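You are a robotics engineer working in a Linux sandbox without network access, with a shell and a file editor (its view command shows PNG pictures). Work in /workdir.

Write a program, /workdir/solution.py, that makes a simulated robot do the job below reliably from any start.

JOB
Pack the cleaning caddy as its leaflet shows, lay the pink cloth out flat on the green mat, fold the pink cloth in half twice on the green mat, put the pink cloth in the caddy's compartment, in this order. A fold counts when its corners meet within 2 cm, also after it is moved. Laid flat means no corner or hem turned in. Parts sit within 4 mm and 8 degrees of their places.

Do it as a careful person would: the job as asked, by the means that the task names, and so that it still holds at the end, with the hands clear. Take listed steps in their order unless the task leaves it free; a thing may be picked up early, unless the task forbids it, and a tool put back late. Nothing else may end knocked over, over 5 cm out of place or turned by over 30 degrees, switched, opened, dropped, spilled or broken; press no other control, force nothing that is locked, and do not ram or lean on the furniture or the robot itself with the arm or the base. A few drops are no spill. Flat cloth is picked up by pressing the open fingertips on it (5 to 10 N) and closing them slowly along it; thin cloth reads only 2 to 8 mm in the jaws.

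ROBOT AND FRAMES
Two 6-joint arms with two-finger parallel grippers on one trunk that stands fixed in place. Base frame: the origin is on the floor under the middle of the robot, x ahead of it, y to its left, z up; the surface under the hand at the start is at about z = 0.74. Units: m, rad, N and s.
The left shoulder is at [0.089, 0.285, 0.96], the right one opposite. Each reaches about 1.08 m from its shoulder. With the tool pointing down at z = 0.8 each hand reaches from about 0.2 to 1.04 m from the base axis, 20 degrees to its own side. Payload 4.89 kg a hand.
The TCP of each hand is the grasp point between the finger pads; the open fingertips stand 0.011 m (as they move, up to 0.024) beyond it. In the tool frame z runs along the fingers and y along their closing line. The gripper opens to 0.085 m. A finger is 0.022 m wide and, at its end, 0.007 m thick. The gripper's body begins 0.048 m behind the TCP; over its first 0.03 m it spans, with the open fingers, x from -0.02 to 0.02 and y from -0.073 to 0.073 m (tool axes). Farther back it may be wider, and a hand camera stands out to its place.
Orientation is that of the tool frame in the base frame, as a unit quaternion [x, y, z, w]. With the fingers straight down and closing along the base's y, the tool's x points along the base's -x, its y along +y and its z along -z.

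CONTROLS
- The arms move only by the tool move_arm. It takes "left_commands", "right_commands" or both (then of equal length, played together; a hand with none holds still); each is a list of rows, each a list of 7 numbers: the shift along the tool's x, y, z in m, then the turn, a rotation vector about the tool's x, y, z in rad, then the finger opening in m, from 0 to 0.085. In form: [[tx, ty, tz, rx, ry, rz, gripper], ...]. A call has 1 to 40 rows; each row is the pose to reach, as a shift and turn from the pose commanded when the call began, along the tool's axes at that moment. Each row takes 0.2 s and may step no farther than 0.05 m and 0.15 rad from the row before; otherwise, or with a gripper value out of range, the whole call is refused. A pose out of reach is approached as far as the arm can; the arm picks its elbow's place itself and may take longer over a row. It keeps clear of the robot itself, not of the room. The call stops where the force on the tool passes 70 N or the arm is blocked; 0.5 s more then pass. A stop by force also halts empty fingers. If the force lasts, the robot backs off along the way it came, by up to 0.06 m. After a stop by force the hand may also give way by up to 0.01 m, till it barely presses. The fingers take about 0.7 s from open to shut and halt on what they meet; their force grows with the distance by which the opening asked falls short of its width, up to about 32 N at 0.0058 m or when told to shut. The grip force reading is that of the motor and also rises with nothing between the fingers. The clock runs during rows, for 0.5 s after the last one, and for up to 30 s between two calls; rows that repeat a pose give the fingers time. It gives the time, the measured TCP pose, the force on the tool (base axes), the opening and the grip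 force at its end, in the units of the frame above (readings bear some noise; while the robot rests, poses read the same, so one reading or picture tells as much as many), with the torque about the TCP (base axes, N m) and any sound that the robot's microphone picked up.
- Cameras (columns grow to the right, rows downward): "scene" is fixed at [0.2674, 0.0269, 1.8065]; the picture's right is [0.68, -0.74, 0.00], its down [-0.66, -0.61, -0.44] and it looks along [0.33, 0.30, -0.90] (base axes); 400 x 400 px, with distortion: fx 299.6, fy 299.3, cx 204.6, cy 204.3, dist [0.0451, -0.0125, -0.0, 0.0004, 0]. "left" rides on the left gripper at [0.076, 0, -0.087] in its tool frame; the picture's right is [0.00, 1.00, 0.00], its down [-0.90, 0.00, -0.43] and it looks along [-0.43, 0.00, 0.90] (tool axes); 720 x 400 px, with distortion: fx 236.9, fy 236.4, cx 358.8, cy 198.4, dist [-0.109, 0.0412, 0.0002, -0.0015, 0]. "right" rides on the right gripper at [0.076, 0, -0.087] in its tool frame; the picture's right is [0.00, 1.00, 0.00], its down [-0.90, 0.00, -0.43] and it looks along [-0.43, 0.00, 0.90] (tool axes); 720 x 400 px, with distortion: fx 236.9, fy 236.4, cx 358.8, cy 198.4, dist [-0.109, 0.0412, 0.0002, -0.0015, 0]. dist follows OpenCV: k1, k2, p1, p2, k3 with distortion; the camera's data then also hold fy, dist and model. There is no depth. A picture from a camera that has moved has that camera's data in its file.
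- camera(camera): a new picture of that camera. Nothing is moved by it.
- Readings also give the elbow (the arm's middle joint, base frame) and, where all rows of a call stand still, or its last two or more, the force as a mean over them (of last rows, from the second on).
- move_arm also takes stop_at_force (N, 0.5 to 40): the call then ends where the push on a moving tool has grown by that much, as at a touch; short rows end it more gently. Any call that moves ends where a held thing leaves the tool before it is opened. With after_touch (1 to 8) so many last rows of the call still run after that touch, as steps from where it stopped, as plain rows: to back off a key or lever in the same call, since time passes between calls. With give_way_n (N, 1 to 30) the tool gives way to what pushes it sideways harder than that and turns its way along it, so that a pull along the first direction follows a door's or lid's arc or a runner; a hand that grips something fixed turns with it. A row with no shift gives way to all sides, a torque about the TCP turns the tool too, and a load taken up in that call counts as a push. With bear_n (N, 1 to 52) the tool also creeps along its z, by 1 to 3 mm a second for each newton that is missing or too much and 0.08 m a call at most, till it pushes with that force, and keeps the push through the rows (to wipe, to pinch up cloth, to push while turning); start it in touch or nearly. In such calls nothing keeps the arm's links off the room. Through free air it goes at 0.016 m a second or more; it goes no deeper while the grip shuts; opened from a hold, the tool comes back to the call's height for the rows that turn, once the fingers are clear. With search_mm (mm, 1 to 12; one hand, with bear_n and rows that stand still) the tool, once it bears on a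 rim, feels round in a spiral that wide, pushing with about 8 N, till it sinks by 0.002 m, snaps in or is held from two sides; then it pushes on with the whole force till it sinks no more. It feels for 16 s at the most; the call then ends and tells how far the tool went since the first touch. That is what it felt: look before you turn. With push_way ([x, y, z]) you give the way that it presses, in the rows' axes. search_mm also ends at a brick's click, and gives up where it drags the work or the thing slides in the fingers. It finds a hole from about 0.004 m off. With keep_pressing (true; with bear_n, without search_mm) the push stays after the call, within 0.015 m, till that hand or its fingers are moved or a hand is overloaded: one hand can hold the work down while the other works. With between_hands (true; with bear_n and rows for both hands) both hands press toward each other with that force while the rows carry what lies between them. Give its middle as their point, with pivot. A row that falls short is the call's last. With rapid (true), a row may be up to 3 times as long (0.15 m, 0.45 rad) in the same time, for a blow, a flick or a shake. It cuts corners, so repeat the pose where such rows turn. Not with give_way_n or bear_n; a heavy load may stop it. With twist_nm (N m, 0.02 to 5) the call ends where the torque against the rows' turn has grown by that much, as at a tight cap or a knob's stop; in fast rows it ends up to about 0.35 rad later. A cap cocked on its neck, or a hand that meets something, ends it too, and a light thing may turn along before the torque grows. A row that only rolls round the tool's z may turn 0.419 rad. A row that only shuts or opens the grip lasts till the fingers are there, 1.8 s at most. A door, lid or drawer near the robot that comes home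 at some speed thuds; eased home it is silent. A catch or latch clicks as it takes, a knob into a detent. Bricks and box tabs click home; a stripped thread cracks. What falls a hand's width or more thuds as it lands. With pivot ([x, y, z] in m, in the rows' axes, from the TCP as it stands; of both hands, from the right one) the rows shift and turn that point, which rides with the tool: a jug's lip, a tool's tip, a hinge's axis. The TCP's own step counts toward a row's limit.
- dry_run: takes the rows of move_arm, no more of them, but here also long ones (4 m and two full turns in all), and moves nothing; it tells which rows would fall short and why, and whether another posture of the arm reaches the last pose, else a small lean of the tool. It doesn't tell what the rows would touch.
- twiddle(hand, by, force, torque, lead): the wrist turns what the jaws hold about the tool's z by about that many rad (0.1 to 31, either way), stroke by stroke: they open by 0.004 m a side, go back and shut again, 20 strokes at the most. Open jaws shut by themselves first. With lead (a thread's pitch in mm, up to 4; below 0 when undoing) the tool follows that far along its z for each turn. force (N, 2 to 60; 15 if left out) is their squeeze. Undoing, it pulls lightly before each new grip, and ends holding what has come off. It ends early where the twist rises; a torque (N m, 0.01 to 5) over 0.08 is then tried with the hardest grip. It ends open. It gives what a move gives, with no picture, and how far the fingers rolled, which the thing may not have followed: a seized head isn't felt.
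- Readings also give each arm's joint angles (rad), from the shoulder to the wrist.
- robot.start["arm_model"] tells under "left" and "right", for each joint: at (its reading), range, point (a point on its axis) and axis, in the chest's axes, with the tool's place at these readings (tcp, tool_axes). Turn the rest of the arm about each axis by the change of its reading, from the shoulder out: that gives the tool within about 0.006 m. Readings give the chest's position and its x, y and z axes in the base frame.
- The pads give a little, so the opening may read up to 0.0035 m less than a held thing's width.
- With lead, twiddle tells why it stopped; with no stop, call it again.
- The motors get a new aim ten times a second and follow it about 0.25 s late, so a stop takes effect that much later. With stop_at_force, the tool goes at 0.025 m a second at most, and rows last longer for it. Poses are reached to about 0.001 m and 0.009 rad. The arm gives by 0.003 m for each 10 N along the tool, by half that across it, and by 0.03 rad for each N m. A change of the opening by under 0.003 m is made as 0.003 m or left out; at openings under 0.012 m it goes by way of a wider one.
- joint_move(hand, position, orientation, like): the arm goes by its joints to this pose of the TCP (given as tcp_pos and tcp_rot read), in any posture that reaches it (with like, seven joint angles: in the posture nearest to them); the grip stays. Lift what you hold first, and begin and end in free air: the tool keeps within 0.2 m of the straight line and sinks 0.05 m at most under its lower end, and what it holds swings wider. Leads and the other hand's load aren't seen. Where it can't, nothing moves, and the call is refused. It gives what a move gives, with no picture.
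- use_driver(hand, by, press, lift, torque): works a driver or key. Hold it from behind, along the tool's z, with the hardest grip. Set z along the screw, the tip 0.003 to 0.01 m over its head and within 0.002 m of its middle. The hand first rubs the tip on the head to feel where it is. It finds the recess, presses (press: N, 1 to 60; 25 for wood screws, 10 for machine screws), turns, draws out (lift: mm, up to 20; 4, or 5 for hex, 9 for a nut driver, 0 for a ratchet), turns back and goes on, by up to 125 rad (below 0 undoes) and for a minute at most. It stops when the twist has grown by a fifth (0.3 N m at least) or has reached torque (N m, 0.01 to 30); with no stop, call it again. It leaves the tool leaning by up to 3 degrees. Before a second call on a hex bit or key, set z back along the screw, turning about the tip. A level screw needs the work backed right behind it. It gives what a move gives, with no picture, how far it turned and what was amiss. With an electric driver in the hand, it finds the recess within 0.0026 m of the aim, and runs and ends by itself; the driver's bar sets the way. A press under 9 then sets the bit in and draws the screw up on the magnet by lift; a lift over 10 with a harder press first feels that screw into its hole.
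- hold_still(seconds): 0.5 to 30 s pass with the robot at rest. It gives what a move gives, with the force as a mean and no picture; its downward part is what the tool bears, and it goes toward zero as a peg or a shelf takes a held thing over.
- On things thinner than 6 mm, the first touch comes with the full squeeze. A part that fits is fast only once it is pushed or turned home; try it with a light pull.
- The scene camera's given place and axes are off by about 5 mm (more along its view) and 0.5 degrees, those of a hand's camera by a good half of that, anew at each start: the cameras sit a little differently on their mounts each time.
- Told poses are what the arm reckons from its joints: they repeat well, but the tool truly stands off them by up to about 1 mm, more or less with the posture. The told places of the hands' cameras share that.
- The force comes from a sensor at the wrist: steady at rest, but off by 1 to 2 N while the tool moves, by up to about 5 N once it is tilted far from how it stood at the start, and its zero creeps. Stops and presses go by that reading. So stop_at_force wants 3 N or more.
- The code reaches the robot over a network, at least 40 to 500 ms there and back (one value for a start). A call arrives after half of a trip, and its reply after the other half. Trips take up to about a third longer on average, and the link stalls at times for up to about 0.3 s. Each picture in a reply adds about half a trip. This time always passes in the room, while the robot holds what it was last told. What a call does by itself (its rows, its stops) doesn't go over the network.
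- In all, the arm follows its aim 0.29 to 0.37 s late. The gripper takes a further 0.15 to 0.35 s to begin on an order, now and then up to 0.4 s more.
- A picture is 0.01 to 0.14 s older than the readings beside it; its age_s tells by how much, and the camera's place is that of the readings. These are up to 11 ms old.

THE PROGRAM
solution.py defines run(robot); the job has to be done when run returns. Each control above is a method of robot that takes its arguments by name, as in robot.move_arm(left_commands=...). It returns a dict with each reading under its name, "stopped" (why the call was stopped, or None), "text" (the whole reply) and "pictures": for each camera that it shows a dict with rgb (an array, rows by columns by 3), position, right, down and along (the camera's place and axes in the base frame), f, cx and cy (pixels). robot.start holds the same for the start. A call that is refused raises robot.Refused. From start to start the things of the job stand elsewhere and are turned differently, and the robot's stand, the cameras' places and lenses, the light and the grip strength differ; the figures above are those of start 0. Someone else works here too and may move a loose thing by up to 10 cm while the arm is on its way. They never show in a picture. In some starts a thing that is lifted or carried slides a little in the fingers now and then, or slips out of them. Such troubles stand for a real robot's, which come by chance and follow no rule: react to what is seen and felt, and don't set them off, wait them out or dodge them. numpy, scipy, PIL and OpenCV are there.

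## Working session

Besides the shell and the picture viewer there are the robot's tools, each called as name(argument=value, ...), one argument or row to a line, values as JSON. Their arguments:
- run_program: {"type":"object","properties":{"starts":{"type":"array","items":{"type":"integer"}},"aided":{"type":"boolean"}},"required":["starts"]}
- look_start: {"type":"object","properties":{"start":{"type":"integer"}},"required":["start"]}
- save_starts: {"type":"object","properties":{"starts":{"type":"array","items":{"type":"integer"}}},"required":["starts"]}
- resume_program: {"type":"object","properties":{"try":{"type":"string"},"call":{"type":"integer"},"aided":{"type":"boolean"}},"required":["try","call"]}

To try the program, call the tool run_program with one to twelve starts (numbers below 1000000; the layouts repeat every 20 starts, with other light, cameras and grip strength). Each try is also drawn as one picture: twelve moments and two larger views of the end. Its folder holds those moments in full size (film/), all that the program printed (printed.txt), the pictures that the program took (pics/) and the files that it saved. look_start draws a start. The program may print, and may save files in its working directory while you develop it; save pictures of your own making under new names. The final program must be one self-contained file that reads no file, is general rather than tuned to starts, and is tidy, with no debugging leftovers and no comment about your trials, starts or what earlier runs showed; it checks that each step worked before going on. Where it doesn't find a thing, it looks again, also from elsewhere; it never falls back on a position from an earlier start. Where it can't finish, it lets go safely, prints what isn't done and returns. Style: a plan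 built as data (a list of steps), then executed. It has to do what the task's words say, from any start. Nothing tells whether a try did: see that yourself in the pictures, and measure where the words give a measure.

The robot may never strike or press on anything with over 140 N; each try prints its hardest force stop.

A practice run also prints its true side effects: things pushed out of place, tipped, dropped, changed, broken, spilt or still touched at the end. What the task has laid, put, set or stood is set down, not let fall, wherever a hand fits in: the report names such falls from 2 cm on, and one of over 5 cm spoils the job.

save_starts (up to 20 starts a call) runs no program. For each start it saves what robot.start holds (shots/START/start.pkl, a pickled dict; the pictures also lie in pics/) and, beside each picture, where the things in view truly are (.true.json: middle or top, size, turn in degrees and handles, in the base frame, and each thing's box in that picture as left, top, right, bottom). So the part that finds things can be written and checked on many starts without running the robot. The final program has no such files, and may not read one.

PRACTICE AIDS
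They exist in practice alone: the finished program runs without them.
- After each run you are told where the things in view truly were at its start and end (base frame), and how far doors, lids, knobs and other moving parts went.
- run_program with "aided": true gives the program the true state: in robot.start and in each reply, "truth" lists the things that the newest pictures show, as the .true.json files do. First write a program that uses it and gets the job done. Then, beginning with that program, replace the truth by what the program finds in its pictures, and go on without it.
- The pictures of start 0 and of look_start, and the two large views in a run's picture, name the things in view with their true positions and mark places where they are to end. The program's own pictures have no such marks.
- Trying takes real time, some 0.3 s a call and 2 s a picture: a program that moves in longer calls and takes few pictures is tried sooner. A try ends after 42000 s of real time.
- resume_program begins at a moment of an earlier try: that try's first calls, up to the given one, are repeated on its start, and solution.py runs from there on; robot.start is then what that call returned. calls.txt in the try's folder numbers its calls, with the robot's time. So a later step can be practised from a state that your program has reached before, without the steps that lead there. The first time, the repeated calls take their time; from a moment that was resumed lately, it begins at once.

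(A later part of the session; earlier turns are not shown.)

```bash
cd /workdir; cat dev/a_core.py dev/b_room.py
```

```text
import itertools
from collections import namedtuple

import cv2
import numpy as np
from scipy import ndimage
from scipy.optimize import least_squares
from scipy.spatial.transform import Rotation as Rot

MAT_Z = 0.74
OPEN = 0.085
HANDS = ('left', 'right')
SIDE = {'left': 1.0, 'right': -1.0}
OTHER = {'left': 'right', 'right': 'left'}
UP = np.array([0.0, 0.0, 1.0])
CAMERA = np.array([0.076, 0.0, -0.087])


class Trouble(Exception):
    """A step did not work out."""


class NoWay(Trouble):
    """A hand cannot get to where it should."""


class Rumpled(Trouble):
    """The cloth is not in the shape that the steps so far should have given it."""


# ---------------------------------------------------------------- geometry

def unit(v):
    v = np.asarray(v, float)
    return v / max(np.linalg.norm(v), 1e-9)


def heading(angle):
    return np.array([np.cos(angle), np.sin(angle)])


def angle_of(v):
    return float(np.arctan2(v[1], v[0]))


def wrap(angle):
    return (angle + np.pi) % (2 * np.pi) - np.pi


def cross2(a, b):
    return a[..., 0] * b[..., 1] - a[..., 1] * b[..., 0]


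def at(xy, z):
    return np.array([xy[0], xy[1], z])


def down(yaw=0.0, pitch=0.0):
    """Fingers down, the camera on the side opposite to `yaw`; `pitch` swings the fingers toward `yaw`."""
    return Rot.from_euler('z', yaw) * Rot.from_euler('y', -pitch) * Rot.from_quat([0, 1, 0, 0])


def yaw_of(turn):
    across = turn.apply([0, 1, 0])
    return float(np.arctan2(-across[0], across[1]))


def split_turn(start, end):
    """A turn as a swing about the vertical, which never passes the wrist's end stop, and a tipping of the tool."""
    yaws = yaw_of(start), yaw_of(end)
    tilts = [Rot.from_euler('z', -yaw) * turn for yaw, turn in zip(yaws, (start, end))]
    return yaws[0], tilts[0], yaws[1] - yaws[0], (tilts[0].inv() * tilts[1]).as_rotvec()


def tip_reach(opening):
    """How far the fingertips stand beyond the TCP."""
    return float(np.interp(opening, [0.0, 0.02, 0.04, 0.06, OPEN], [0.0243, 0.024, 0.0225, 0.019, 0.011]))


# ---------------------------------------------------------------- pictures

class Picture:
    """A camera picture with its projection."""

    def __init__(self, data):
        self.rgb = np.asarray(data['rgb'])
        self.position = np.array(data['position'], float)
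        self.axes = Rot.from_matrix(np.array([data['right'], data['down'], data['along']], float).T).as_matrix()
        self.focal = np.array([data['f'], data.get('fy', data['f'])], float)
        self.centre = np.array([data['cx'], data['cy']], float)
        self.dist = np.array(data.get('dist', np.zeros(5)), float)

    def project(self, points):
        """Pixels of base-frame points; points outside the lens's field land far off the picture."""
        q = (np.asarray(points, float) - self.position) @ self.axes
        depth = np.maximum(q[..., 2], 1e-6)
        x, y = np.clip(q[..., 0] / depth, -4, 4), np.clip(q[..., 1] / depth, -4, 4)
        k1, k2, p1, p2, k3 = self.dist
        r2 = x * x + y * y
        gain = np.maximum(1 + r2 * (k1 + r2 * (k2 + r2 * k3)), 0.5)
        return np.stack([x * gain + 2 * p1 * x * y + p2 * (r2 + 2 * x * x),
                         y * gain + p1 * (r2 + 2 * y * y) + 2 * p2 * x * y], -1) * self.focal + self.centre

    def rays(self, pixels):
        lens = np.array([[self.focal[0], 0, self.centre[0]], [0, self.focal[1], self.centre[1]], [0, 0, 1]])
        flat = cv2.undistortPointsIter(np.asarray(pixels, float).reshape(-1, 1, 2), lens, self.dist, None, None,
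                                       (cv2.TERM_CRITERIA_COUNT, 30, 0)).reshape(-1, 2)
        return np.c_[flat, np.ones(len(flat))] @ self.axes.T

    def on_level(self, pixels, z):
        """Where the pixels' rays meet the level plane at height z."""
        rays = self.rays(pixels)
        return (self.position + rays * (z - self.position[2]) / np.minimum(rays[:, 2:], -1e-3))[:, :2]

    def sample(self, layer, points, outside=0.0):
        """Values of a picture layer at base-frame points."""
        pixels = self.project(points).astype(np.float32)
        shape = pixels.shape[:-1]
        pixels = pixels.reshape(shape[0], -1, 2)
        values = cv2.remap(layer, pixels[..., 0], pixels[..., 1], cv2.INTER_LINEAR, borderValue=(outside,) * 3)
        return values.reshape(shape + layer.shape[2:])


class Grid:
    """A level raster of the bench: rows run along x, columns along y."""

    def __init__(self, middle, half, cell):
        self.cell = cell
        self.low = np.asarray(middle, float)[:2] - half
        counts = np.ceil(2 * np.broadcast_to(half, 2) / cell).astype(int) + 1
        self.xy = self.low + cell * np.stack(np.meshgrid(*map(np.arange, counts), indexing='ij'), -1)

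    def points(self, z):
        return np.dstack([self.xy, np.full(self.xy.shape[:2], z)])

    def outline(self, mask):
        """The outline of the mask's largest patch, counter-clockwise, in metres."""
        contours, _ = cv2.findContours(mask.astype(np.uint8), cv2.RETR_EXTERNAL, cv2.CHAIN_APPROX_NONE)
        line = self.low + self.cell * max(contours, key=cv2.contourArea)[:, 0, ::-1]
        return line if cross2(line, np.roll(line, -1, 0)).sum() > 0 else line[::-1]

    def value(self, layer, xy):
        index = np.moveaxis((np.asarray(xy) - self.low) / self.cell, -1, 0)
        return ndimage.map_coordinates(np.asarray(layer, np.float32), index.reshape(2, -1), order=1).reshape(index.shape[1:])


# ---------------------------------------------------------------- arms

class Arm:
    """Kinematics of one arm, for many poses at once."""

    def __init__(self, model, chest, chest_axes):
        to_base = np.array(chest_axes, float).T
        self.moving = [i for i, axis in enumerate(model['axis']) if np.any(axis)]
        self.zero = np.array(model['at'])[self.moving]
        self.limits = np.array(model['range'])[self.moving]
        self.points = np.array(model['point'])[self.moving] @ to_base.T + chest
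        self.axes = np.array([unit(model['axis'][i]) for i in self.moving]) @ to_base.T
        self.tcp = to_base @ model['tcp'] + chest
        self.tool = Rot.from_matrix(to_base @ np.array(model['tool_axes']).T).as_matrix()

    def forward(self, angles):
        """Joint points, joint axes, TCP and tool axes for each row of joint angles."""
        turn, shift = np.tile(np.eye(3), (len(angles), 1, 1)), np.zeros((len(angles), 3))
        points, axes = [], []
        for point, axis, change in zip(self.points, self.axes, (angles - self.zero).T):
            points.append(turn @ point + shift)
            axes.append(turn @ axis)
            turn = turn @ Rot.from_rotvec(change[:, None] * axis).as_matrix()
            shift = points[-1] - turn @ point
        return np.stack(points, 1), np.stack(axes, 1), turn @ self.tcp + shift, turn @ self.tool

    def solve(self, positions, turns):
        """Joint angles for TCP poses in the working posture, and whether each is reached with room to spare."""
        positions = np.atleast_2d(positions)
        turns = np.broadcast_to(turns.as_matrix(), (len(positions), 3, 3))
        angles = np.tile(self.zero, (len(positions), 1))
        for _ in range(30):
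            points, axes, tcp, tool = self.forward(angles)
            miss = np.c_[positions - tcp, 0.3 * Rot.from_matrix(turns @ tool.transpose(0, 2, 1)).as_rotvec()]
            lever = np.dstack([np.cross(axes, tcp[:, None] - points), 0.3 * axes])
            step = np.linalg.solve(lever @ lever.transpose(0, 2, 1) + 1e-4 * np.eye(6), lever @ miss[..., None])[..., 0]
            angles = angles + step / np.maximum(1, np.abs(step).max(1, keepdims=True) / 0.35)
        angles[:, 5] = wrap(angles[:, 5])
        spare = np.array([0.1, 0.1, 0.25, 0.1, 0.1, 0.12])
        inside = ((angles > self.limits[:, 0] + spare) & (angles < self.limits[:, 1] - spare)).all(1)
        return angles, inside & (np.linalg.norm(miss, axis=1) < 5e-4) & (np.sin(angles[:, 4]) > 0.3)

    def reaches(self, position, turn):
        return bool(self.solve(position, turn)[1].all())

    def link_balls(self, angles):
        """Balls (centres, radii) that cover the elbow, the forearm and the wrist."""
        points = self.forward(angles)[0]
        spans = [(2, 3, (0, 0.25, 0.5, 0.75), 0.055), (3, 4, (-0.16, 0.2, 0.6, 1.0), 0.046), (4, 5, (0.5, 1.0), 0.046)]
        centres = [points[:, a] + t * (points[:, b] - points[:, a]) for a, b, shares, _ in spans for t in shares]
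        return np.stack(centres, 1), np.array([radius for _, _, shares, radius in spans for _ in shares])


def hand_balls(opening):
    """Balls (tool-frame centres, radii) that cover the gripper and its camera."""
    half, tip = opening / 2, tip_reach(opening)
    balls = [(0, 0, z, 0.04) for z in (-0.11, -0.14, -0.17, -0.2, -0.24)]
    balls += [(0, 0, -0.07, 0.026), (0.081, 0, -0.097, 0.019), (0.055, 0, -0.11, 0.01)]
    balls += [(-0.043, 0, z, 0.019) for z in (-0.092, -0.112)]
    for s in (-1, 1):
        elbow = np.array([half + 0.019, tip - 0.051])
        shoulder = np.array([np.interp(opening, [0, 0.04, OPEN], [0.055, 0.063, 0.061]), tip - 0.097])
        balls += [(x, s * (half + 0.0055), tip - z, 0.007) for x in (-0.006, 0.006) for z in (0.007, 0.018, 0.03)]
        balls += [(x, s * y, z, 0.011) for x in (-0.006, 0.006) for y, z in np.linspace(elbow, shoulder, 4)]
        balls += [(0, s * 0.022, -0.075, 0.023), (0, s * (half / 2 + 0.012), tip - 0.06, 0.018)]
    balls = np.array(balls)
    return balls[:, :3], balls[:, 3]


class Rig:
    """The robot, moved by base-frame poses."""

    def __init__(self, robot):
        self.robot = robot
        self.reading = robot.start
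        self.grip = {hand: OPEN for hand in HANDS}
        chest = np.array(self.reading['chest position'], float)
        self.arms = {hand: Arm(self.reading['arm_model'][hand], chest, self.reading['chest axes']) for hand in HANDS}

    def position(self, hand):
        return np.array(self.reading[hand + '_tcp_pos'], float)

    def turn(self, hand):
        return Rot.from_quat(self.reading[hand + '_tcp_rot'])

    def width(self, hand):
        return self.reading[hand + '_grip_width']

    def force(self, hand):
        return np.array(self.reading[hand + '_contact_force'], float)

    def send(self, rows, **options):
        """Plays tool-frame rows ({hand: rows}) and tells why they stopped, if they did."""
        commands = {hand + '_commands': np.asarray(rows[hand], float).tolist() for hand in rows}
        self.reading = self.robot.move_arm(**commands, **options)
        for hand in rows:
            self.grip[hand] = float(rows[hand][-1][6])
        return self.reading['stopped']

    def trace(self, ways, step=0.045, spin=0.14):
        """Cuts way points ({hand: [(position, turn, opening), ...]}) into short steps, in time with each other.

        A turn or opening of None stays as it is. Each list begins with the hand's present pose.
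        """
        poses = {hand: [(self.position(hand), self.turn(hand), self.grip[hand])] for hand in ways}
        for stage in zip(*ways.values()):
            legs, count = {}, 1
            for hand, (position, turn, opening) in zip(ways, stage):
                p, r, g = poses[hand][-1]
                yaw, tilt, swing, tip = split_turn(r, r if turn is None else turn)
                legs[hand] = (p, np.asarray(position, float) - p, yaw, tilt, swing, tip, g if opening is None else opening)
                count = max(count, np.linalg.norm(legs[hand][1]) / step, (abs(swing) + np.linalg.norm(tip)) / spin)
            for hand, (p, shift, yaw, tilt, swing, tip, opening) in legs.items():
                poses[hand] += [(p + t * shift, Rot.from_euler('z', yaw + t * swing) * tilt * Rot.from_rotvec(t * tip), opening)
                                for t in np.linspace(0, 1, int(np.ceil(count)) + 1)[1:]]
        return poses

    def follow(self, ways, step=0.045, spin=0.14, rest=0, **options):
        """Leads the hands together through their way points. Returns the reason of a stop, or None."""
        poses = {hand: way + way[-1:] * rest for hand, way in self.trace(ways, step, spin).items()}
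        first, total = 1, len(next(iter(poses.values())))
        while first < total:
            rows = {}
            for hand, way in poses.items():
                origin, back = way[first - 1][0], way[first - 1][1].inv()
                rows[hand] = np.array([[*back.apply(p - origin), *(back * r).as_rotvec(), g] for p, r, g in way[first:first + 40]])
            turned = np.max([np.linalg.norm(block[:, 3:6], axis=1) for block in rows.values()], axis=0)
            count = int(np.argmax(turned > 2.6)) or len(turned)
            stopped = self.send({hand: block[:count] for hand, block in rows.items()}, **options)
            first += count
            if not stopped and max(np.linalg.norm(way[first - 1][0] - self.position(hand)) for hand, way in poses.items()) > 0.025:
                stopped = 'a hand has fallen short of its place'
            if stopped:
                return stopped
        return None

    def go(self, hand, position, turn=None, opening=None, **options):
        return self.follow({hand: [(position, turn, opening)]}, **options)

    def fingers(self, hands, openings, **options):
        """Works the fingers through these openings, one a row, while the tools stand."""
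        return self.send({hand: [[0, 0, 0, 0, 0, 0, opening] for opening in openings] for hand in hands}, **options)


def remount(picture, turn, shift):
    """Corrects a picture's pose by a small turn and shift in the camera's own axes."""
    picture.position = picture.position + picture.axes @ shift
    picture.axes = picture.axes @ turn.as_matrix()



# ---------------------------------------------------------------- the room

class Cylinder:
    """A round thing: the middle of its foot, its axis, radius and length."""

    def __init__(self, foot, axis, radius, length):
        self.foot, self.axis, self.radius, self.length = np.asarray(foot, float), unit(axis), radius, length
        self.middle = self.foot + self.axis * length / 2

    def distance(self, points):
        along = (points - self.foot) @ self.axis
        radial = np.linalg.norm(points - self.foot - along[..., None] * self.axis, axis=-1) - self.radius
        axial = np.abs(along - self.length / 2) - self.length / 2
        return np.hypot(np.maximum(radial, 0), np.maximum(axial, 0)) + np.minimum(np.maximum(radial, axial), 0)


class Caddy:
    """The caddy's place: its own x runs from the front to the back, its y toward the wells."""

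    HALF = np.array([0.103, 0.165])
    RIM_Z, FOAM_Z, FLOOR_Z = MAT_Z + 0.03, MAT_Z + 0.03, MAT_Z + 0.005
    COMPARTMENT, COMPARTMENT_HALF = np.array([0.0, -0.062]), 0.099

    def __init__(self, middle, yaw):
        self.middle, self.yaw = np.asarray(middle, float), yaw

    def place(self, own):
        own = np.asarray(own, float)
        return self.middle + own[..., :1] * heading(self.yaw) + own[..., 1:2] * heading(self.yaw + np.pi / 2)

    def own(self, xy):
        return (xy[..., :2] - self.middle) @ np.array([heading(self.yaw), heading(self.yaw + np.pi / 2)]).T

    def distance(self, points):
        outside = np.concatenate([np.abs(self.own(points)) - self.HALF, points[..., 2:] - self.RIM_Z], -1)
        hollow = np.minimum(self.COMPARTMENT_HALF - np.abs(self.own(points) - self.COMPARTMENT).max(-1), points[..., 2] - self.FLOOR_Z + 0.004)
        return np.maximum(np.linalg.norm(np.maximum(outside, 0), axis=-1) + np.minimum(outside.max(-1), 0), hollow)


class Room:
    """What the arms have to keep clear of."""

    def __init__(self, wall_y, boards_x):
        self.wall_y, self.boards_x = wall_y, boards_x
        self.things = {}

    def clearance(self, centres, radii, skip=()):
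        """The least gap between the balls of each pose and the room."""
        x, y, z = np.moveaxis(centres, -1, 0)
        gaps = [self.wall_y - 0.012 - y, z - MAT_Z + 0.004,
                np.maximum(0.95 * (self.boards_x - x) + 0.3 * (z - MAT_Z), z - MAT_Z - 0.28)]
        gaps += [thing.distance(centres) for name, thing in self.things.items() if name not in skip]
        return (np.min(gaps, axis=0) - radii).min(-1)


def body_balls(rig, hand, positions, turns, opening, load=None):
    """The balls of the hand, its load and its arm at these poses, and whether each pose is reached."""
    angles, reached = rig.arms[hand].solve(positions, turns)
    own, radii = hand_balls(opening)
    if load is not None:
        own, radii = np.r_[own, load[0]], np.r_[radii, load[1]]
    centres = np.atleast_2d(positions)[:, None] + own @ np.swapaxes(turns.as_matrix(), -1, -2)
    links, link_radii = rig.arms[hand].link_balls(angles)
    return np.concatenate([centres, links], 1), np.r_[radii, link_radii + 0.015], reached


def room_for(rig, room, hand, positions, turns, opening, load=None, skip=()):
    """The clearance at each of these poses; a pose out of reach has none."""
    centres, radii, reached = body_balls(rig, hand, positions, turns, opening, load)
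    return np.where(reached, room.clearance(centres, radii, skip), -1.0)


def travel(rig, room, hand, position, turn, opening=None, load=None, skip=()):
    """Takes the hand to a pose by the simplest clear way: straight, higher up, or farther from the wall."""
    here, position = rig.position(hand), np.asarray(position, float)
    width = rig.grip[hand] if opening is None else max(opening, rig.grip[hand])
    options = []
    for rise, aside in [(r, a) for a in (0, 0.08, 0.16, 0.25) for r in (0, 0.04, 0.09, 0.15)]:
        level, limit = max(here[2], position[2]) + rise, max(here[1], position[1]) - aside
        way = [(at(here, level), None), ((here[0], min(here[1], limit), level), None),
               ((position[0], min(position[1], limit), level), turn), (at(position, level), turn), (position, turn)]
        way = [(p, r, opening) for i, (p, r) in enumerate(way)
               if i == 2 or np.linalg.norm(np.subtract(p, way[i - 1][0] if i else here)) > 1e-3]
        poses = rig.trace({hand: way}, step=0.02)[hand]
        gaps = room_for(rig, room, hand, np.array([p for p, _, _ in poses]), Rot.concatenate([r for _, r, _ in poses]),
                        width, load, skip)
        options.append((gaps[1:].min() - min(0.012, gaps[0] - 0.002, gaps[-1] - 0.002), way))
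        if options[-1][0] >= 0:
            break
    margin, way = max(options, key=lambda option: option[0])
    if margin < -0.008:
        raise NoWay('no clear way for the %s hand' % hand)
    stopped = rig.follow({hand: way})
    if stopped:
        raise Trouble(stopped)
```

```bash
cd /workdir; cat dev/h_outline.py dev/i_cloth.py
```

```text
# ---------------------------------------------------------------- seeing the cloth

CLOTH = 0.294
DIAGONAL = 0.41
CLOTH_PAINT = (332, 20, 0.25)
Tip = namedtuple('Tip', 'xy out angle')


def cloth_mask(view, points):
    red, green = view.colour[..., 0], view.colour[..., 1]
    near = cv2.dilate((view.paint(*CLOTH_PAINT) * view.clear > 0.5).astype(np.uint8), np.ones((5, 5)))
    return ndimage.binary_opening(view.sample((red - green) / (red + green) * near, points) > 0.12, iterations=2)


class Outline:
    """The cloth's outline at some height, as points 2 mm apart, counter-clockwise."""

    def __init__(self, view, grid, mask, z):
        line = ndimage.gaussian_filter1d(grid.outline(mask), 1.5, axis=0, mode='wrap')
        line = np.r_[line, line[:1]]
        run = np.r_[0, np.cumsum(np.linalg.norm(np.diff(line, axis=0), axis=1))]
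        self.line = np.stack([np.interp(np.arange(0, run[-1], 0.002), run, column) for column in line.T], 1)
        moments = cv2.moments((1000 * self.line).astype(np.float32))
        self.area = moments['m00'] / 1e6
        self.middle = np.array([moments['m10'], moments['m01']]) / moments['m00'] / 1000
        beyond = self.line + 0.008 * np.array([unit(p - self.middle) for p in self.line])
        self.whole = view.sample(view.clear, np.c_[beyond, np.full(len(beyond), z)][None]).min() > 0.5

    def tips(self):
        """The outline's convex bends, and points along its plain stretches: where each points, and what angle it encloses."""
        def step(count):
            return np.roll(self.line, -count, 0)

        def enclosed(ahead, behind):
            return np.arctan2(cross2(ahead, behind), (ahead * behind).sum(1)) % (2 * np.pi)

        bend = enclosed(step(10) - self.line, step(-10) - self.line)
        ahead, behind = step(19) - step(3), step(-19) - step(-3)
        angle = enclosed(ahead, behind)
        peaks = (bend == ndimage.minimum_filter1d(bend, 17, mode='wrap')) & (bend < np.radians(152)) & (angle < np.radians(155))
        plain = ~ndimage.maximum_filter1d(peaks, 29, mode='wrap') & (np.arange(len(peaks)) % 12 == 0) & (angle < np.radians(195))
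        return [Tip(self.line[i], heading(angle_of(ahead[i]) + angle[i] / 2 + np.pi), angle[i]) for i in np.flatnonzero(peaks | plain)]

    def frame(self):
        """The corners of the four-sided figure that fits the outline, and how far the two stray from each other."""
        corners = cv2.boxPoints(cv2.minAreaRect((1000 * self.line).astype(np.float32))).astype(float) / 1000
        if cross2(corners[1] - corners[0], corners[2] - corners[1]) < 0:
            corners = corners[::-1]
        for _ in range(2):
            borders = np.linspace(corners, np.roll(corners, -1, 0), 60)
            side = np.linalg.norm(self.line[:, None, None] - borders, axis=-1).min(1).argmin(1)
            if np.bincount(side, minlength=4).min() < 8:
                return corners, np.inf
            lines = [cv2.fitLine((1000 * self.line[side == k][3:-3]).astype(np.float32), cv2.DIST_HUBER, 0, 0.01, 0.01).reshape(2, 2)
                     for k in range(4)]
            corners = np.array([p + d * cross2(q - p, e) / (cross2(d, e) + 1e-9)
                                for (d, p), (e, q) in zip(lines[-1:] + lines, lines)], float) / 1000
        borders = np.linspace(corners, np.roll(corners, -1, 0), 100).reshape(-1, 2)
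        gaps = np.linalg.norm(self.line[:, None] - borders, axis=-1)
        return corners, max(gaps.min(0).max(), gaps.min(1).max())

    def corners(self):
        """The outermost points toward the frame's corners."""
        frame, _ = self.frame()
        return self.line[np.argmax(self.line @ (frame - np.roll(frame, 2, 0)).T, axis=0)]

    def nearest(self, xy):
        return self.line[np.argmin(np.linalg.norm(self.line - xy, axis=1))]


def spot_cloth(view, z=MAT_Z + 0.003):
    grid = Grid(view.on_level(view.centre, z)[0], 0.42, 0.001)
    mask = cloth_mask(view, grid.points(z))
    if mask.sum() * grid.cell ** 2 < 0.005:
        return None
    return Outline(view, grid, mask, z)


def free_width(view, front, left):
    """Where the free stretch of mat that begins at `left` ends on the right."""
    grid = Grid((front + 0.19, left - 0.38), np.array([0.17, 0.18]), 0.002)
    points = grid.points(MAT_Z)
    free = (view.sample(view.paint(146, 28, 0.13), points) > 0.5) | ndimage.binary_dilation(cloth_mask(view, points), iterations=8)
    taken = ndimage.binary_opening(~free & (view.sample(view.clear, points) > 0.9), iterations=2).any(0)
    return np.max(grid.xy[0, taken, 1], initial=grid.low[1])


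# ---------------------------------------------------------------- handling the cloth

Spot = namedtuple('Spot', 'xy out flip opening')
Spot.yaw = property(lambda spot: wrap(angle_of(spot.out) + spot.flip))
Release = namedtuple('Release', 'xy belief')


class Zone:
    """The free part of the mat, in which the cloth is worked."""

    def __init__(self, front, back, right, left):
        self.front, self.back, self.right, self.left = front, back, right, left
        self.middle = np.array([front + 0.18, (right + left) / 2])


def tip_pose(rig, hand, tip, turn, opening=0.0):
    """The way point that has the fingertips at `tip`, with the tool leaned outward as far as the reach needs."""
    out = unit(at(tip[:2] - rig.arms[hand].points[0, :2], 0))
    turns = Rot.from_rotvec(np.arange(0, 0.9, 0.06)[:, None] * np.cross(out, UP)) * turn
    positions = tip - turns.apply(UP) * tip_reach(opening)
    best = int(np.argmax(rig.arms[hand].solve(positions + 0.008 * out, turns)[1]))
    return positions[best], turns[best], opening


def tip_of(rig, hand):
    return rig.position(hand) + rig.turn(hand).apply(UP) * tip_reach(rig.width(hand))


def leeway(bench, ways):
    """The least gap, to the room or between the arms, along these ways; negative if they leave the reach."""
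    rig = bench.rig
    count = len(next(iter(ways.values())))
    poses = rig.trace({hand: ways.get(hand, [(rig.position(hand), None, None)] * count) for hand in HANDS}, step=0.06, spin=0.25)
    balls, gaps = [], []
    for hand, way in poses.items():
        centres, radii, reached = body_balls(rig, hand, np.array([p for p, _, _ in way[1:]]),
                                             Rot.concatenate([r for _, r, _ in way[1:]]), 0.04)
        balls.append((centres, radii))
        gaps.append(np.where(reached, bench.room.clearance(centres, radii) + 0.008, -1.0).min())
    (left, left_radii), (right, right_radii) = balls
    return min(*gaps, (np.linalg.norm(left[:, :, None] - right[:, None], axis=-1) - left_radii[:, None] - right_radii).min())


def wrist_allows(hand, *yaws):
    return all(-2.9 < SIDE[hand] * yaw < 2.45 for yaw in yaws)


def aside(bench, hand):
    """Where a hand waits, out of the other's way and view."""
    zone = bench.zone
    return at((min(zone.front - 0.04, 0.42), zone.left + 0.22 if hand == 'left' else zone.right - 0.1), 1.06), down(), OPEN


def raised(rig, hand, z=0.9):
    return at(rig.position(hand), max(rig.position(hand)[2], z)), None, None


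def part_hands(bench, ways):
    """Raises both hands and leads them along these ways, by way of their waiting places if they would meet otherwise."""
    rig = bench.rig
    lifted = {hand: [raised(rig, hand, 0.87)] for hand in HANDS}
    apart = {hand: [(at(np.array([way[0][0][0], aside(bench, hand)[0][1] - SIDE[hand] * 0.08]), way[0][0][2] + 0.08), None, None)]
             for hand, way in lifted.items()}
    options = [{hand: lifted[hand] + detour[hand] + ways[hand] for hand in HANDS}
               for detour in (dict(left=[], right=[]), dict(left=lifted['left'], right=ways['right'][:1]), apart)]
    for option in sorted(options, key=lambda option: -round(min(leeway(bench, option), 0.005), 3))[:1] + options[-1:]:
        stopped = rig.follow(option)
        if not stopped:
            return
    raise Trouble(stopped)


def see_cloth(bench, above=None, height=0.3, z=MAT_Z + 0.003, yaw=0.0):
    """The cloth's whole outline: from straight `above` a point if one is given, else from over the zone."""
    rig, zone = bench.rig, bench.zone
    eyes = [] if above is None else [(above, height, down(yaw, -0.15))]
    eyes += [(zone.middle + shift, 0.46, down()) for shift in ((-0.07, 0), (0.05, 0), (-0.15, 0), (-0.07, 0.22), (-0.07, -0.15))]
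    for xy, rise, turn in eyes:
        tcp = at(xy, MAT_Z + rise) - turn.apply(CAMERA)
        part_hands(bench, {'left': [tip_pose(rig, 'left', tcp + turn.apply(UP) * tip_reach(OPEN), turn, OPEN)], 'right': [aside(bench, 'right')]})
        bench.view = bench.look()
        outline = spot_cloth(bench.view, z)
        record(bench, outline)
        if outline and outline.whole:
            return outline
    raise Trouble('the cloth is not to be seen whole')


def find_zone(bench):
    """Measures the free stretch of mat beside the caddy."""
    front, left = bench.corner[0], bench.caddy.place(Caddy.HALF * [[-1, -1], [1, -1]])[:, 1].min()
    back = min(bench.room.boards_x, front + 0.41)
    bench.zone = Zone(front, back, left - 0.46, left)
    see_cloth(bench)
    bench.zone = Zone(front, back, np.clip(free_width(bench.view, front, left), left - 0.5, left - 0.36), left)
    log('zone', vars(bench.zone))


def pinch_ways(bench, spots):
    """Way points down to just over the cloth; a hand that has no spot goes aside."""
    ways = {hand: [aside(bench, hand)] * 3 for hand in HANDS}
    for hand, spot in spots.items():
        ways[hand] = [(at(spot.xy - [back, 0], MAT_Z + rise + tip_reach(spot.opening)), down(spot.yaw), spot.opening)
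                      for back, rise in ((0.03, 0.1), (0, 0.04), (0, 0.007))]
    return ways


def holding(rig, hands=HANDS, least=0.0012):
    return [hand for hand in hands if rig.grip[hand] == 0 and least < rig.width(hand) < 0.016]


def let_go(rig, hands, opening=0.04):
    rig.fingers(hands, [opening])
    rig.follow({hand: [(rig.position(hand) - 0.07 * rig.turn(hand).apply(UP), None, None)] for hand in hands})


def pinch(bench, spots, least=0.00215):
    """Pinches the cloth up at these spots; a hand that gets no firm hold tries again a little farther in."""
    rig, empty = bench.rig, dict(spots)
    bench.spots = spots
    stopped = rig.follow(pinch_ways(bench, spots))
    for attempt in range(4):
        if stopped:
            break
        rig.send({hand: [[0, 0, 0, 0, 0, 0, opening] for opening in [spot.opening] * 2 + list(np.linspace(spot.opening, 0.012, 4)) + [0, 0]]
                  for hand, spot in empty.items()}, bear_n=7)
        note_pinch(bench, empty, attempt)
        empty = {hand: spot._replace(xy=spot.xy - 0.004 * spot.out, opening=spot.opening + 0.005)
                 for hand, spot in empty.items() if not holding(rig, [hand], least)}
        if not empty:
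            return
        rig.fingers(list(empty), [0.015])
        rig.follow({hand: [(rig.position(hand) + 0.025 * UP, None, None)] for hand in empty})
        stopped = rig.follow({hand: pinch_ways(bench, empty)[hand][1:] for hand in empty}, rest=2)
    let_go(rig, list(spots))
    raise Trouble('the fingers have missed the cloth')


def carry(rig, ways, **options):
    """Moves the hands that hold the cloth, and checks that they still hold it."""
    stopped = rig.follow(ways, **options)
    if len(holding(rig, ways)) < len(ways):
        raise Trouble('the cloth has slipped from the fingers')
    if stopped and 'stop_at_force' not in options:
        raise Trouble(stopped)


def laying_way(rig, hand, end, way, yaw, stations):
    """Way points along `way` to `end`; each station tells how far back and how high the fingertips are, and how the tool leans."""
    axis = np.cross(UP, at(way, 0))
    return [tip_pose(rig, hand, at(end - back * way, MAT_Z + rise), Rot.from_rotvec(lean * axis) * down(yaw))
            for back, rise, lean in stations]


def dragging(length, run):
    """Stations that sweep the lower end of a cloth, hanging `length` low, back along the mat and draw the rest out after it."""
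    return (run, length + 0.025, 0), (run - 0.1, length - 0.035, 0), (0, 0.007, 0)


def trail(bench, hand):
    """Lets the cloth hang from the hand that holds it and trails it out across the zone. Returns where it was let go."""
    rig, zone, plans = bench.rig, bench.zone, []
    ends = np.array([[zone.front + 0.06, zone.left + 0.01], [zone.back - 0.04, zone.right + 0.07]])
    here, yaw_now = tip_of(rig, hand), yaw_of(rig.turn(hand))
    for start, end in (ends, ends[::-1]):
        yaw = wrap(angle_of(end - start) + bench.spots[hand].flip)
        way = [tip_pose(rig, hand, at(here + share * (at(zone.middle, 0) - here), max(here[2], MAT_Z + rise)),
                        down(yaw_now + share * (yaw - yaw_now))) for share, rise in ((0, 0.05), (0.9, 0.37))]
        way += laying_way(rig, hand, end, unit(end - start), yaw, dragging(0.375, np.linalg.norm(end - start)))
        gap = leeway(bench, {hand: way, OTHER[hand]: [aside(bench, OTHER[hand])] * len(way)})
        plans.append((min(gap, 0.005) + wrist_allows(hand, yaw) - 0.001 * abs(yaw - yaw_now), way, end))
    _, way, end = max(plans, key=lambda plan: plan[0])
    log('   lanes', [round(p[0], 4) for p in plans])
    carry(rig, {hand: way[:3]}, step=0.04, rest=5)
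    note_hang(bench, [hand])
    carry(rig, {hand: way[3:]}, step=0.03)
    show(bench, 'laid')
    let_go(rig, [hand])
    return {hand: end}


def lay_down(bench):
    """Frees the hands after a mishap; what one still holds of the cloth is trailed out. Returns where that was let go."""
    rig = bench.rig
    kept = holding(rig)[:1]
    free = [hand for hand in HANDS if hand not in kept]
    rig.fingers(free, [0.04])
    rig.follow({hand: [raised(rig, hand), aside(bench, hand)] for hand in free})
    try:
        return trail(bench, *kept) if kept else {}
    except Trouble:
        let_go(rig, kept)
        return {}


# ---------------------------------------------------------------- laying the cloth flat

def spot_at(tip, flip):
    """Where and how to pinch the cloth at a tip of its outline."""
    return Spot(tip.xy - np.interp(np.degrees(tip.angle), [50, 75, 100, 140], [0.026, 0.023, 0.023, 0.02]) * tip.out, tip.out, flip, 0.04)


def plan_pick(bench, tip):
    """The spot at which one hand can best pinch the cloth by this tip, or None."""
    plans = []
    for hand, flip in itertools.product(HANDS, (0, np.pi)):
        spots = {hand: spot_at(tip, flip)}
        if wrist_allows(hand, spots[hand].yaw):
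            gap = leeway(bench, pinch_ways(bench, spots))
            if gap > 0:
                plans.append((min(gap, 0.01) - 0.002 * abs(spots[hand].yaw), spots))
    return max(plans, key=lambda plan: plan[0])[1:] if plans else None


def pick_and_trail(bench, spots):
    pinch(bench, spots)
    return trail(bench, *spots)


def plan_spread(bench, outline, first, second):
    """How both hands can lift the cloth by these two tips and turn it to face the robot, or None."""
    rig, zone, plans = bench.rig, bench.zone, []
    for tips in (dict(zip(HANDS, pair)) for pair in ((first, second), (second, first))):
        places = {hand: spot_at(tips[hand], 0).xy for hand in HANDS}
        chord, middle = places['left'] - places['right'], (places['left'] + places['right']) / 2
        swing, span = wrap(np.pi / 2 - angle_of(chord)), max(np.linalg.norm(chord) - 0.03, 0.17)
        way = np.sign(cross2(chord, outline.middle - middle))
        if abs(swing) > 2.0:
            continue
        for flips in itertools.product((0, np.pi), repeat=2):
            spots = {hand: spot_at(tips[hand], flip) for hand, flip in zip(HANDS, flips)}
            yaws = {hand: spots[hand].yaw + swing + wrap(SIDE[hand] * (2 - way) * np.pi / 4 - angle_of(tips[hand].out) - swing)
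                    for hand in HANDS}
            if not all(wrist_allows(hand, spots[hand].yaw, yaws[hand]) for hand in HANDS):
                continue
            ways, lift = pinch_ways(bench, spots), {hand: [] for hand in HANDS}
            for hand, (share, rise) in itertools.product(HANDS, ((0, 0.05), (0.25, 0.15), (0.6, 0.26), (1, 0.33))):
                xy = (middle + share * (zone.middle - [0.03 * way, 0] - middle)
                      + SIDE[hand] * heading(angle_of(chord) + share * swing) * (span + (0.02 if not share else 0)) / 2)
                lift[hand].append(tip_pose(rig, hand, at(xy, MAT_Z + rise), down(spots[hand].yaw + share * (yaws[hand] - spots[hand].yaw))))
            gap = leeway(bench, {hand: ways[hand] + lift[hand] for hand in HANDS})
            if gap > 0:
                effort = abs(swing) - 2 * way + 0.5 * sum(abs(spots[hand].yaw) + abs(yaws[hand]) for hand in HANDS)
                plans.append((min(gap, 0.01) - 0.002 * effort, spots, lift, yaws, way))
    return max(plans, key=lambda plan: plan[0])[1:] if plans else None


def spread(bench, spots, lift, yaws, way):
    """Holds the cloth up taut between both hands and draws it out on the mat. Returns where it was let go.

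    Going forward it is drawn over the bench's front edge, which turns out whatever is tucked under.
    """
    rig, zone = bench.rig, bench.zone
    pinch(bench, spots)
    carry(rig, lift, step=0.04)
    carry(rig, {hand: [(np.array([x, zone.middle[1] + SIDE[hand] * 0.185, z]), None, None)]
                for hand in HANDS for x, _, z in [rig.position(hand)]}, step=0.0025, stop_at_force=4)
    span = np.linalg.norm(tip_of(rig, 'left') - tip_of(rig, 'right'))
    log('   span %.3f way %d' % (span, way))
    if span > 0.35:
        raise Trouble('the hands hold opposite corners')
    start, end = (zone.front - 0.07, zone.front + 0.33) if way > 0 else (zone.back + 0.04, zone.front + 0.05)
    ends = {hand: np.array([end, zone.middle[1] + SIDE[hand] * (span / 2 - 0.004)]) for hand in HANDS}
    stations = dragging(np.interp(span, [0.27, 0.3], [0.255, 0.235]), abs(end - start))
    if way > 0:
        stations = stations[0], (end - start, 0.11, 0), (end - start - 0.11, 0.06, 0), stations[-1]
    lay = {hand: laying_way(rig, hand, ends[hand], np.array([way, 0]), yaws[hand], stations) for hand in HANDS}
    log('   lay leeway %.4f' % leeway(bench, lay))
    carry(rig, {hand: lay[hand][:1] for hand in HANDS}, step=0.025, rest=5)
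    note_hang(bench, spots)
    carry(rig, {hand: lay[hand][1:] for hand in HANDS}, step=0.03)
    show(bench, 'laid')
    let_go(rig, HANDS)
    return ends


def plan_shove(bench, outline):
    """How one hand can press on the middle of a cloth that lies off the middle of the zone, or None."""
    if np.linalg.norm(outline.middle - bench.zone.middle) > 0.06:
        return plan_pick(bench, Tip(outline.middle + [0.01, 0], heading(0), np.pi))
    return None


def shove(bench, spots):
    """Slides the cloth to the middle of the zone under the fingertips."""
    rig, (hand,) = bench.rig, spots
    ways = pinch_ways(bench, spots)
    rig.follow({each: way[:2] for each, way in ways.items()})
    rig.go(hand, ways[hand][2][0] - 0.006 * UP, step=0.005, stop_at_force=3)
    rig.go(hand, at(bench.zone.middle - [0.03, 0], rig.position(hand)[2]), step=0.02, bear_n=5)
    let_go(rig, [hand])
    return {}


def plan_smooth(bench, outline):
    """Strokes, each of both hands away from each other, across the lines along which the cloth falls short."""
    corners = outline.corners()
    edges = [outline.nearest(xy) for xy in (corners + np.roll(corners, -1, 0)) / 2]
    strokes = []
    for ends, full, inset in [(edges[k::2], CLOTH, 0.022) for k in (0, 1)] + [(corners[k::2], DIAGONAL, 0.04) for k in (0, 1)]:
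        lack, out, plans = full - np.linalg.norm(ends[0] - ends[1]), unit(ends[0] - ends[1]), []
        for hands, flips in itertools.product((HANDS, HANDS[::-1]) if 0.007 < lack < 0.055 else (), itertools.product((0, np.pi), repeat=2)):
            spots = {hand: Spot(end - inset * side * out, side * out, flip, 0.03) for hand, end, side, flip in zip(hands, ends, (1, -1), flips)}
            if all(wrist_allows(hand, spot.yaw) for hand, spot in spots.items()):
                gap = leeway(bench, pinch_ways(bench, spots))
                plans += [(min(gap, 0.01) - 0.002 * sum(abs(spot.yaw) for spot in spots.values()), spots)] if gap > 0 else []
        log('   stroke lack %.3f' % lack, len(plans))
        if plans:
            strokes.append((max(plans, key=lambda plan: plan[0])[1], lack / 2 + 0.012))
    return (strokes,) if strokes else None


def smooth(bench, strokes):
    """Draws the rucks out of a cloth that is nearly flat, under the fingertips."""
    rig = bench.rig
    for spots, length in strokes:
        part_hands(bench, pinch_ways(bench, spots))
        rig.follow({hand: [(rig.position(hand) + at(share * length * spot.out, 0), None, None) for share in (0, 0, 0, 1, 1)]
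                    for hand, spot in spots.items()}, step=0.008, bear_n=4)
        show(bench, 'stroked')
    return {}


def shortfalls(corners):
    """For each corner, by how much its distances to the other three fall short of the flat cloth's."""
    return sum(np.maximum(full - np.linalg.norm(corners - np.roll(corners, k, 0), axis=1), 0) for k, full in ((1, CLOTH), (2, DIAGONAL), (3, CLOTH)))


def flatness(outline):
    """By how much the outline misses that of the flat cloth, at its worst."""
    frame, stray = outline.frame()
    sides = np.linalg.norm(frame - np.roll(frame, 1, 0), axis=1)
    log('   flat? sides', sides.round(3), 'stray %.3f area %.3f' % (stray, outline.area / CLOTH ** 2), shortfalls(outline.corners()).round(3))
    return max(1.25 * stray, np.abs(sides - CLOTH).max(), CLOTH - outline.area / CLOTH)


def corner_beliefs(outline, tips, releases):
    """How surely each tip is one of the cloth's own corners: by its shape, and by how the cloth last hung."""
    places, angles = np.array([tip.xy for tip in tips]), np.degrees([tip.angle for tip in tips])
    beliefs = np.interp(np.linalg.norm(places - outline.middle, axis=1), [0.08, 0.17], [0.4, 0.75])
    if outline.area > 0.78 * CLOTH ** 2:
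        corners = outline.corners()
        lacks = shortfalls(corners)
        distances = np.linalg.norm(places[:, None] - corners, axis=-1)
        beliefs = np.interp(lacks - lacks.min(), [0, 0.08], [0.95, 0.45])[distances.argmin(1)] * np.where(distances.min(1) < 0.025, 1, 0.2)
    elif releases:
        offsets, single = places - releases[0].xy, len(releases) == 1
        drops = np.linalg.norm(offsets, axis=1) if single else np.abs(cross2(unit(releases[1].xy - releases[0].xy), offsets))
        beliefs += np.interp(drops.max() - drops, [0.025, 0.06], [1, 0]) * np.interp(drops, [0.17, 0.24], [0, 1]) * (0.95 - beliefs)
        for release in releases:
            near = np.linalg.norm(places - release.xy, axis=1) < 0.05
            beliefs[near] = np.interp(drops.max(), [0.3, 0.345], [0.2, 0.9]) if single else 0.3 + 0.45 * release.belief
    return beliefs * np.interp(angles, [55, 80, 96, 106, 125, 150], [0.85, 1, 1, 0.5, 0.15, 0])


def spread_worth(outline, first, second, belief, other_belief):
    """The chance of a gain from lifting the cloth by a believed corner and a second point of the outline."""
    chord, share = second.xy - first.xy, outline.area / CLOTH ** 2
    span = np.linalg.norm(chord)
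    longest = outline.line[np.argmax(np.linalg.norm(outline.line - first.xy, axis=1))] - first.xy
    diagonal = unit(longest) if np.linalg.norm(longest) > 0.34 else -first.out
    slant, other_slant = np.degrees(np.arccos(np.clip([unit(chord) @ diagonal, unit(chord) @ second.out], -1, 1)))
    neighbour = (other_belief * np.interp(span, [0.245, 0.278, 0.305, 0.32], [0, 1, 1, 0]) * np.interp(share, [0.45, 0.62], [0.4, 1])
                 * np.interp([slant, other_slant], [15, 33, 57, 75], [0, 1, 1, 0]).prod())
    flank = (np.interp(span, [0.18, 0.25, 0.325, 0.35], [0, 0.55, 0.55, 0]) * np.interp(slant, [5, 16, 35, 55, 70], [0, 0.8, 1, 1, 0])
             * np.interp(np.degrees(second.angle), [140, 175], [1, 0.9]) * np.interp(np.linalg.norm(longest), [0.3, 0.345], [0.4, 1])
             * np.interp(share, [0.6, 0.75], [1, 0.6]) * np.interp(np.linalg.norm(longest - chord), [0.05, 0.09], [0, 1]))
    if 0.42 < share < 0.55 and slant > 40 and np.linalg.norm(longest) > 0.38:
        return 0.0
    backward = abs(angle_of(first.xy + chord / 2 - outline.middle)) > 1.95
    return belief * max(neighbour, flank) * (0.6 if backward and share > 0.78 else 1)


def next_move(bench, outline, releases, afresh):
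    """The most promising move that the arms can make: its routine, its plan and the belief in each hand's tip."""
    tips = outline.tips()
    beliefs = corner_beliefs(outline, tips, releases)
    anchor = releases[0].xy if len(releases) == 1 else outline.middle
    remoteness = np.array([np.linalg.norm(tip.xy - anchor) for tip in tips])
    choices = [(0.17 + 0.1 * beliefs[i] - 0.4 * (remoteness.max() - remoteness[i]) - 0.01 * tip.angle, (i,)) for i, tip in enumerate(tips)]
    if not afresh:
        choices += [(spread_worth(outline, tips[i], tips[j], beliefs[i], beliefs[j]), (i, j))
                    for i, j in itertools.permutations(range(len(tips)), 2)]
    for rank, (worth, taken) in enumerate(sorted(choices, reverse=True)):
        chosen = [tips[i] for i in taken]
        plan = plan_pick(bench, *chosen) if len(taken) == 1 else plan_spread(bench, outline, *chosen)
        if plan:
            note_choice(bench, tips, beliefs, taken, worth)
            held = {hand: beliefs[min(taken, key=lambda i: np.linalg.norm(tips[i].xy - spot.xy))] for hand, spot in plan[0].items()}
            return (pick_and_trail if len(taken) == 1 else spread), plan, held
        log('   no way for', taken, round(worth, 2))
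        plan = plan_shove(bench, outline) if rank == (6 if outline.area > 0.78 * CLOTH ** 2 else 0) else None
        if plan:
            return shove, plan, {}
    raise Trouble('no part of the cloth is within reach')


def lay_flat(bench):
    """Lifts and lays the cloth till it lies flat: what hangs lowest is a corner, and two neighbouring corners open it."""
    releases, smoothed = [Release(xy, 0.5) for xy in bench.let_go_at.values()], 0
    idle, best = (4, CLOTH ** 2) if bench.folds and not releases else (0, 0.0)
    bench.folds, bench.let_go_at = 0, {}
    for _ in range(ROUNDS):
        outline = bench.cloth = see_cloth(bench)
        if flatness(outline) < (0.008, 0.011, 0.015)[smoothed]:
            return
        nearly = outline.area > 0.8 * CLOTH ** 2 and outline.frame()[1] < 0.03 and smoothed < (2 if outline.area > 0.9 * CLOTH ** 2 else 1)
        routine, plan, held = smooth, nearly and plan_smooth(bench, outline), {}
        smoothed = smoothed + 1 if plan else 0
        if not plan:
            idle = 0 if outline.area > best + 0.004 else idle + 1
            best = max(best, outline.area)
            routine, plan, held = next_move(bench, outline, releases, idle >= (2 if best < 0.7 * CLOTH ** 2 else 4))
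        log('   MOVE', routine.__name__)
        try:
            places = routine(bench, *plan)
        except Trouble as trouble:
            log('TROUBLE', trouble)
            places = lay_down(bench)
        releases = [Release(xy, held.get(hand, 0.5)) for hand, xy in places.items()]
        if len(places) < 2 and not smoothed:
            best = 0.0
    raise Trouble('the cloth does not come to lie flat')
```

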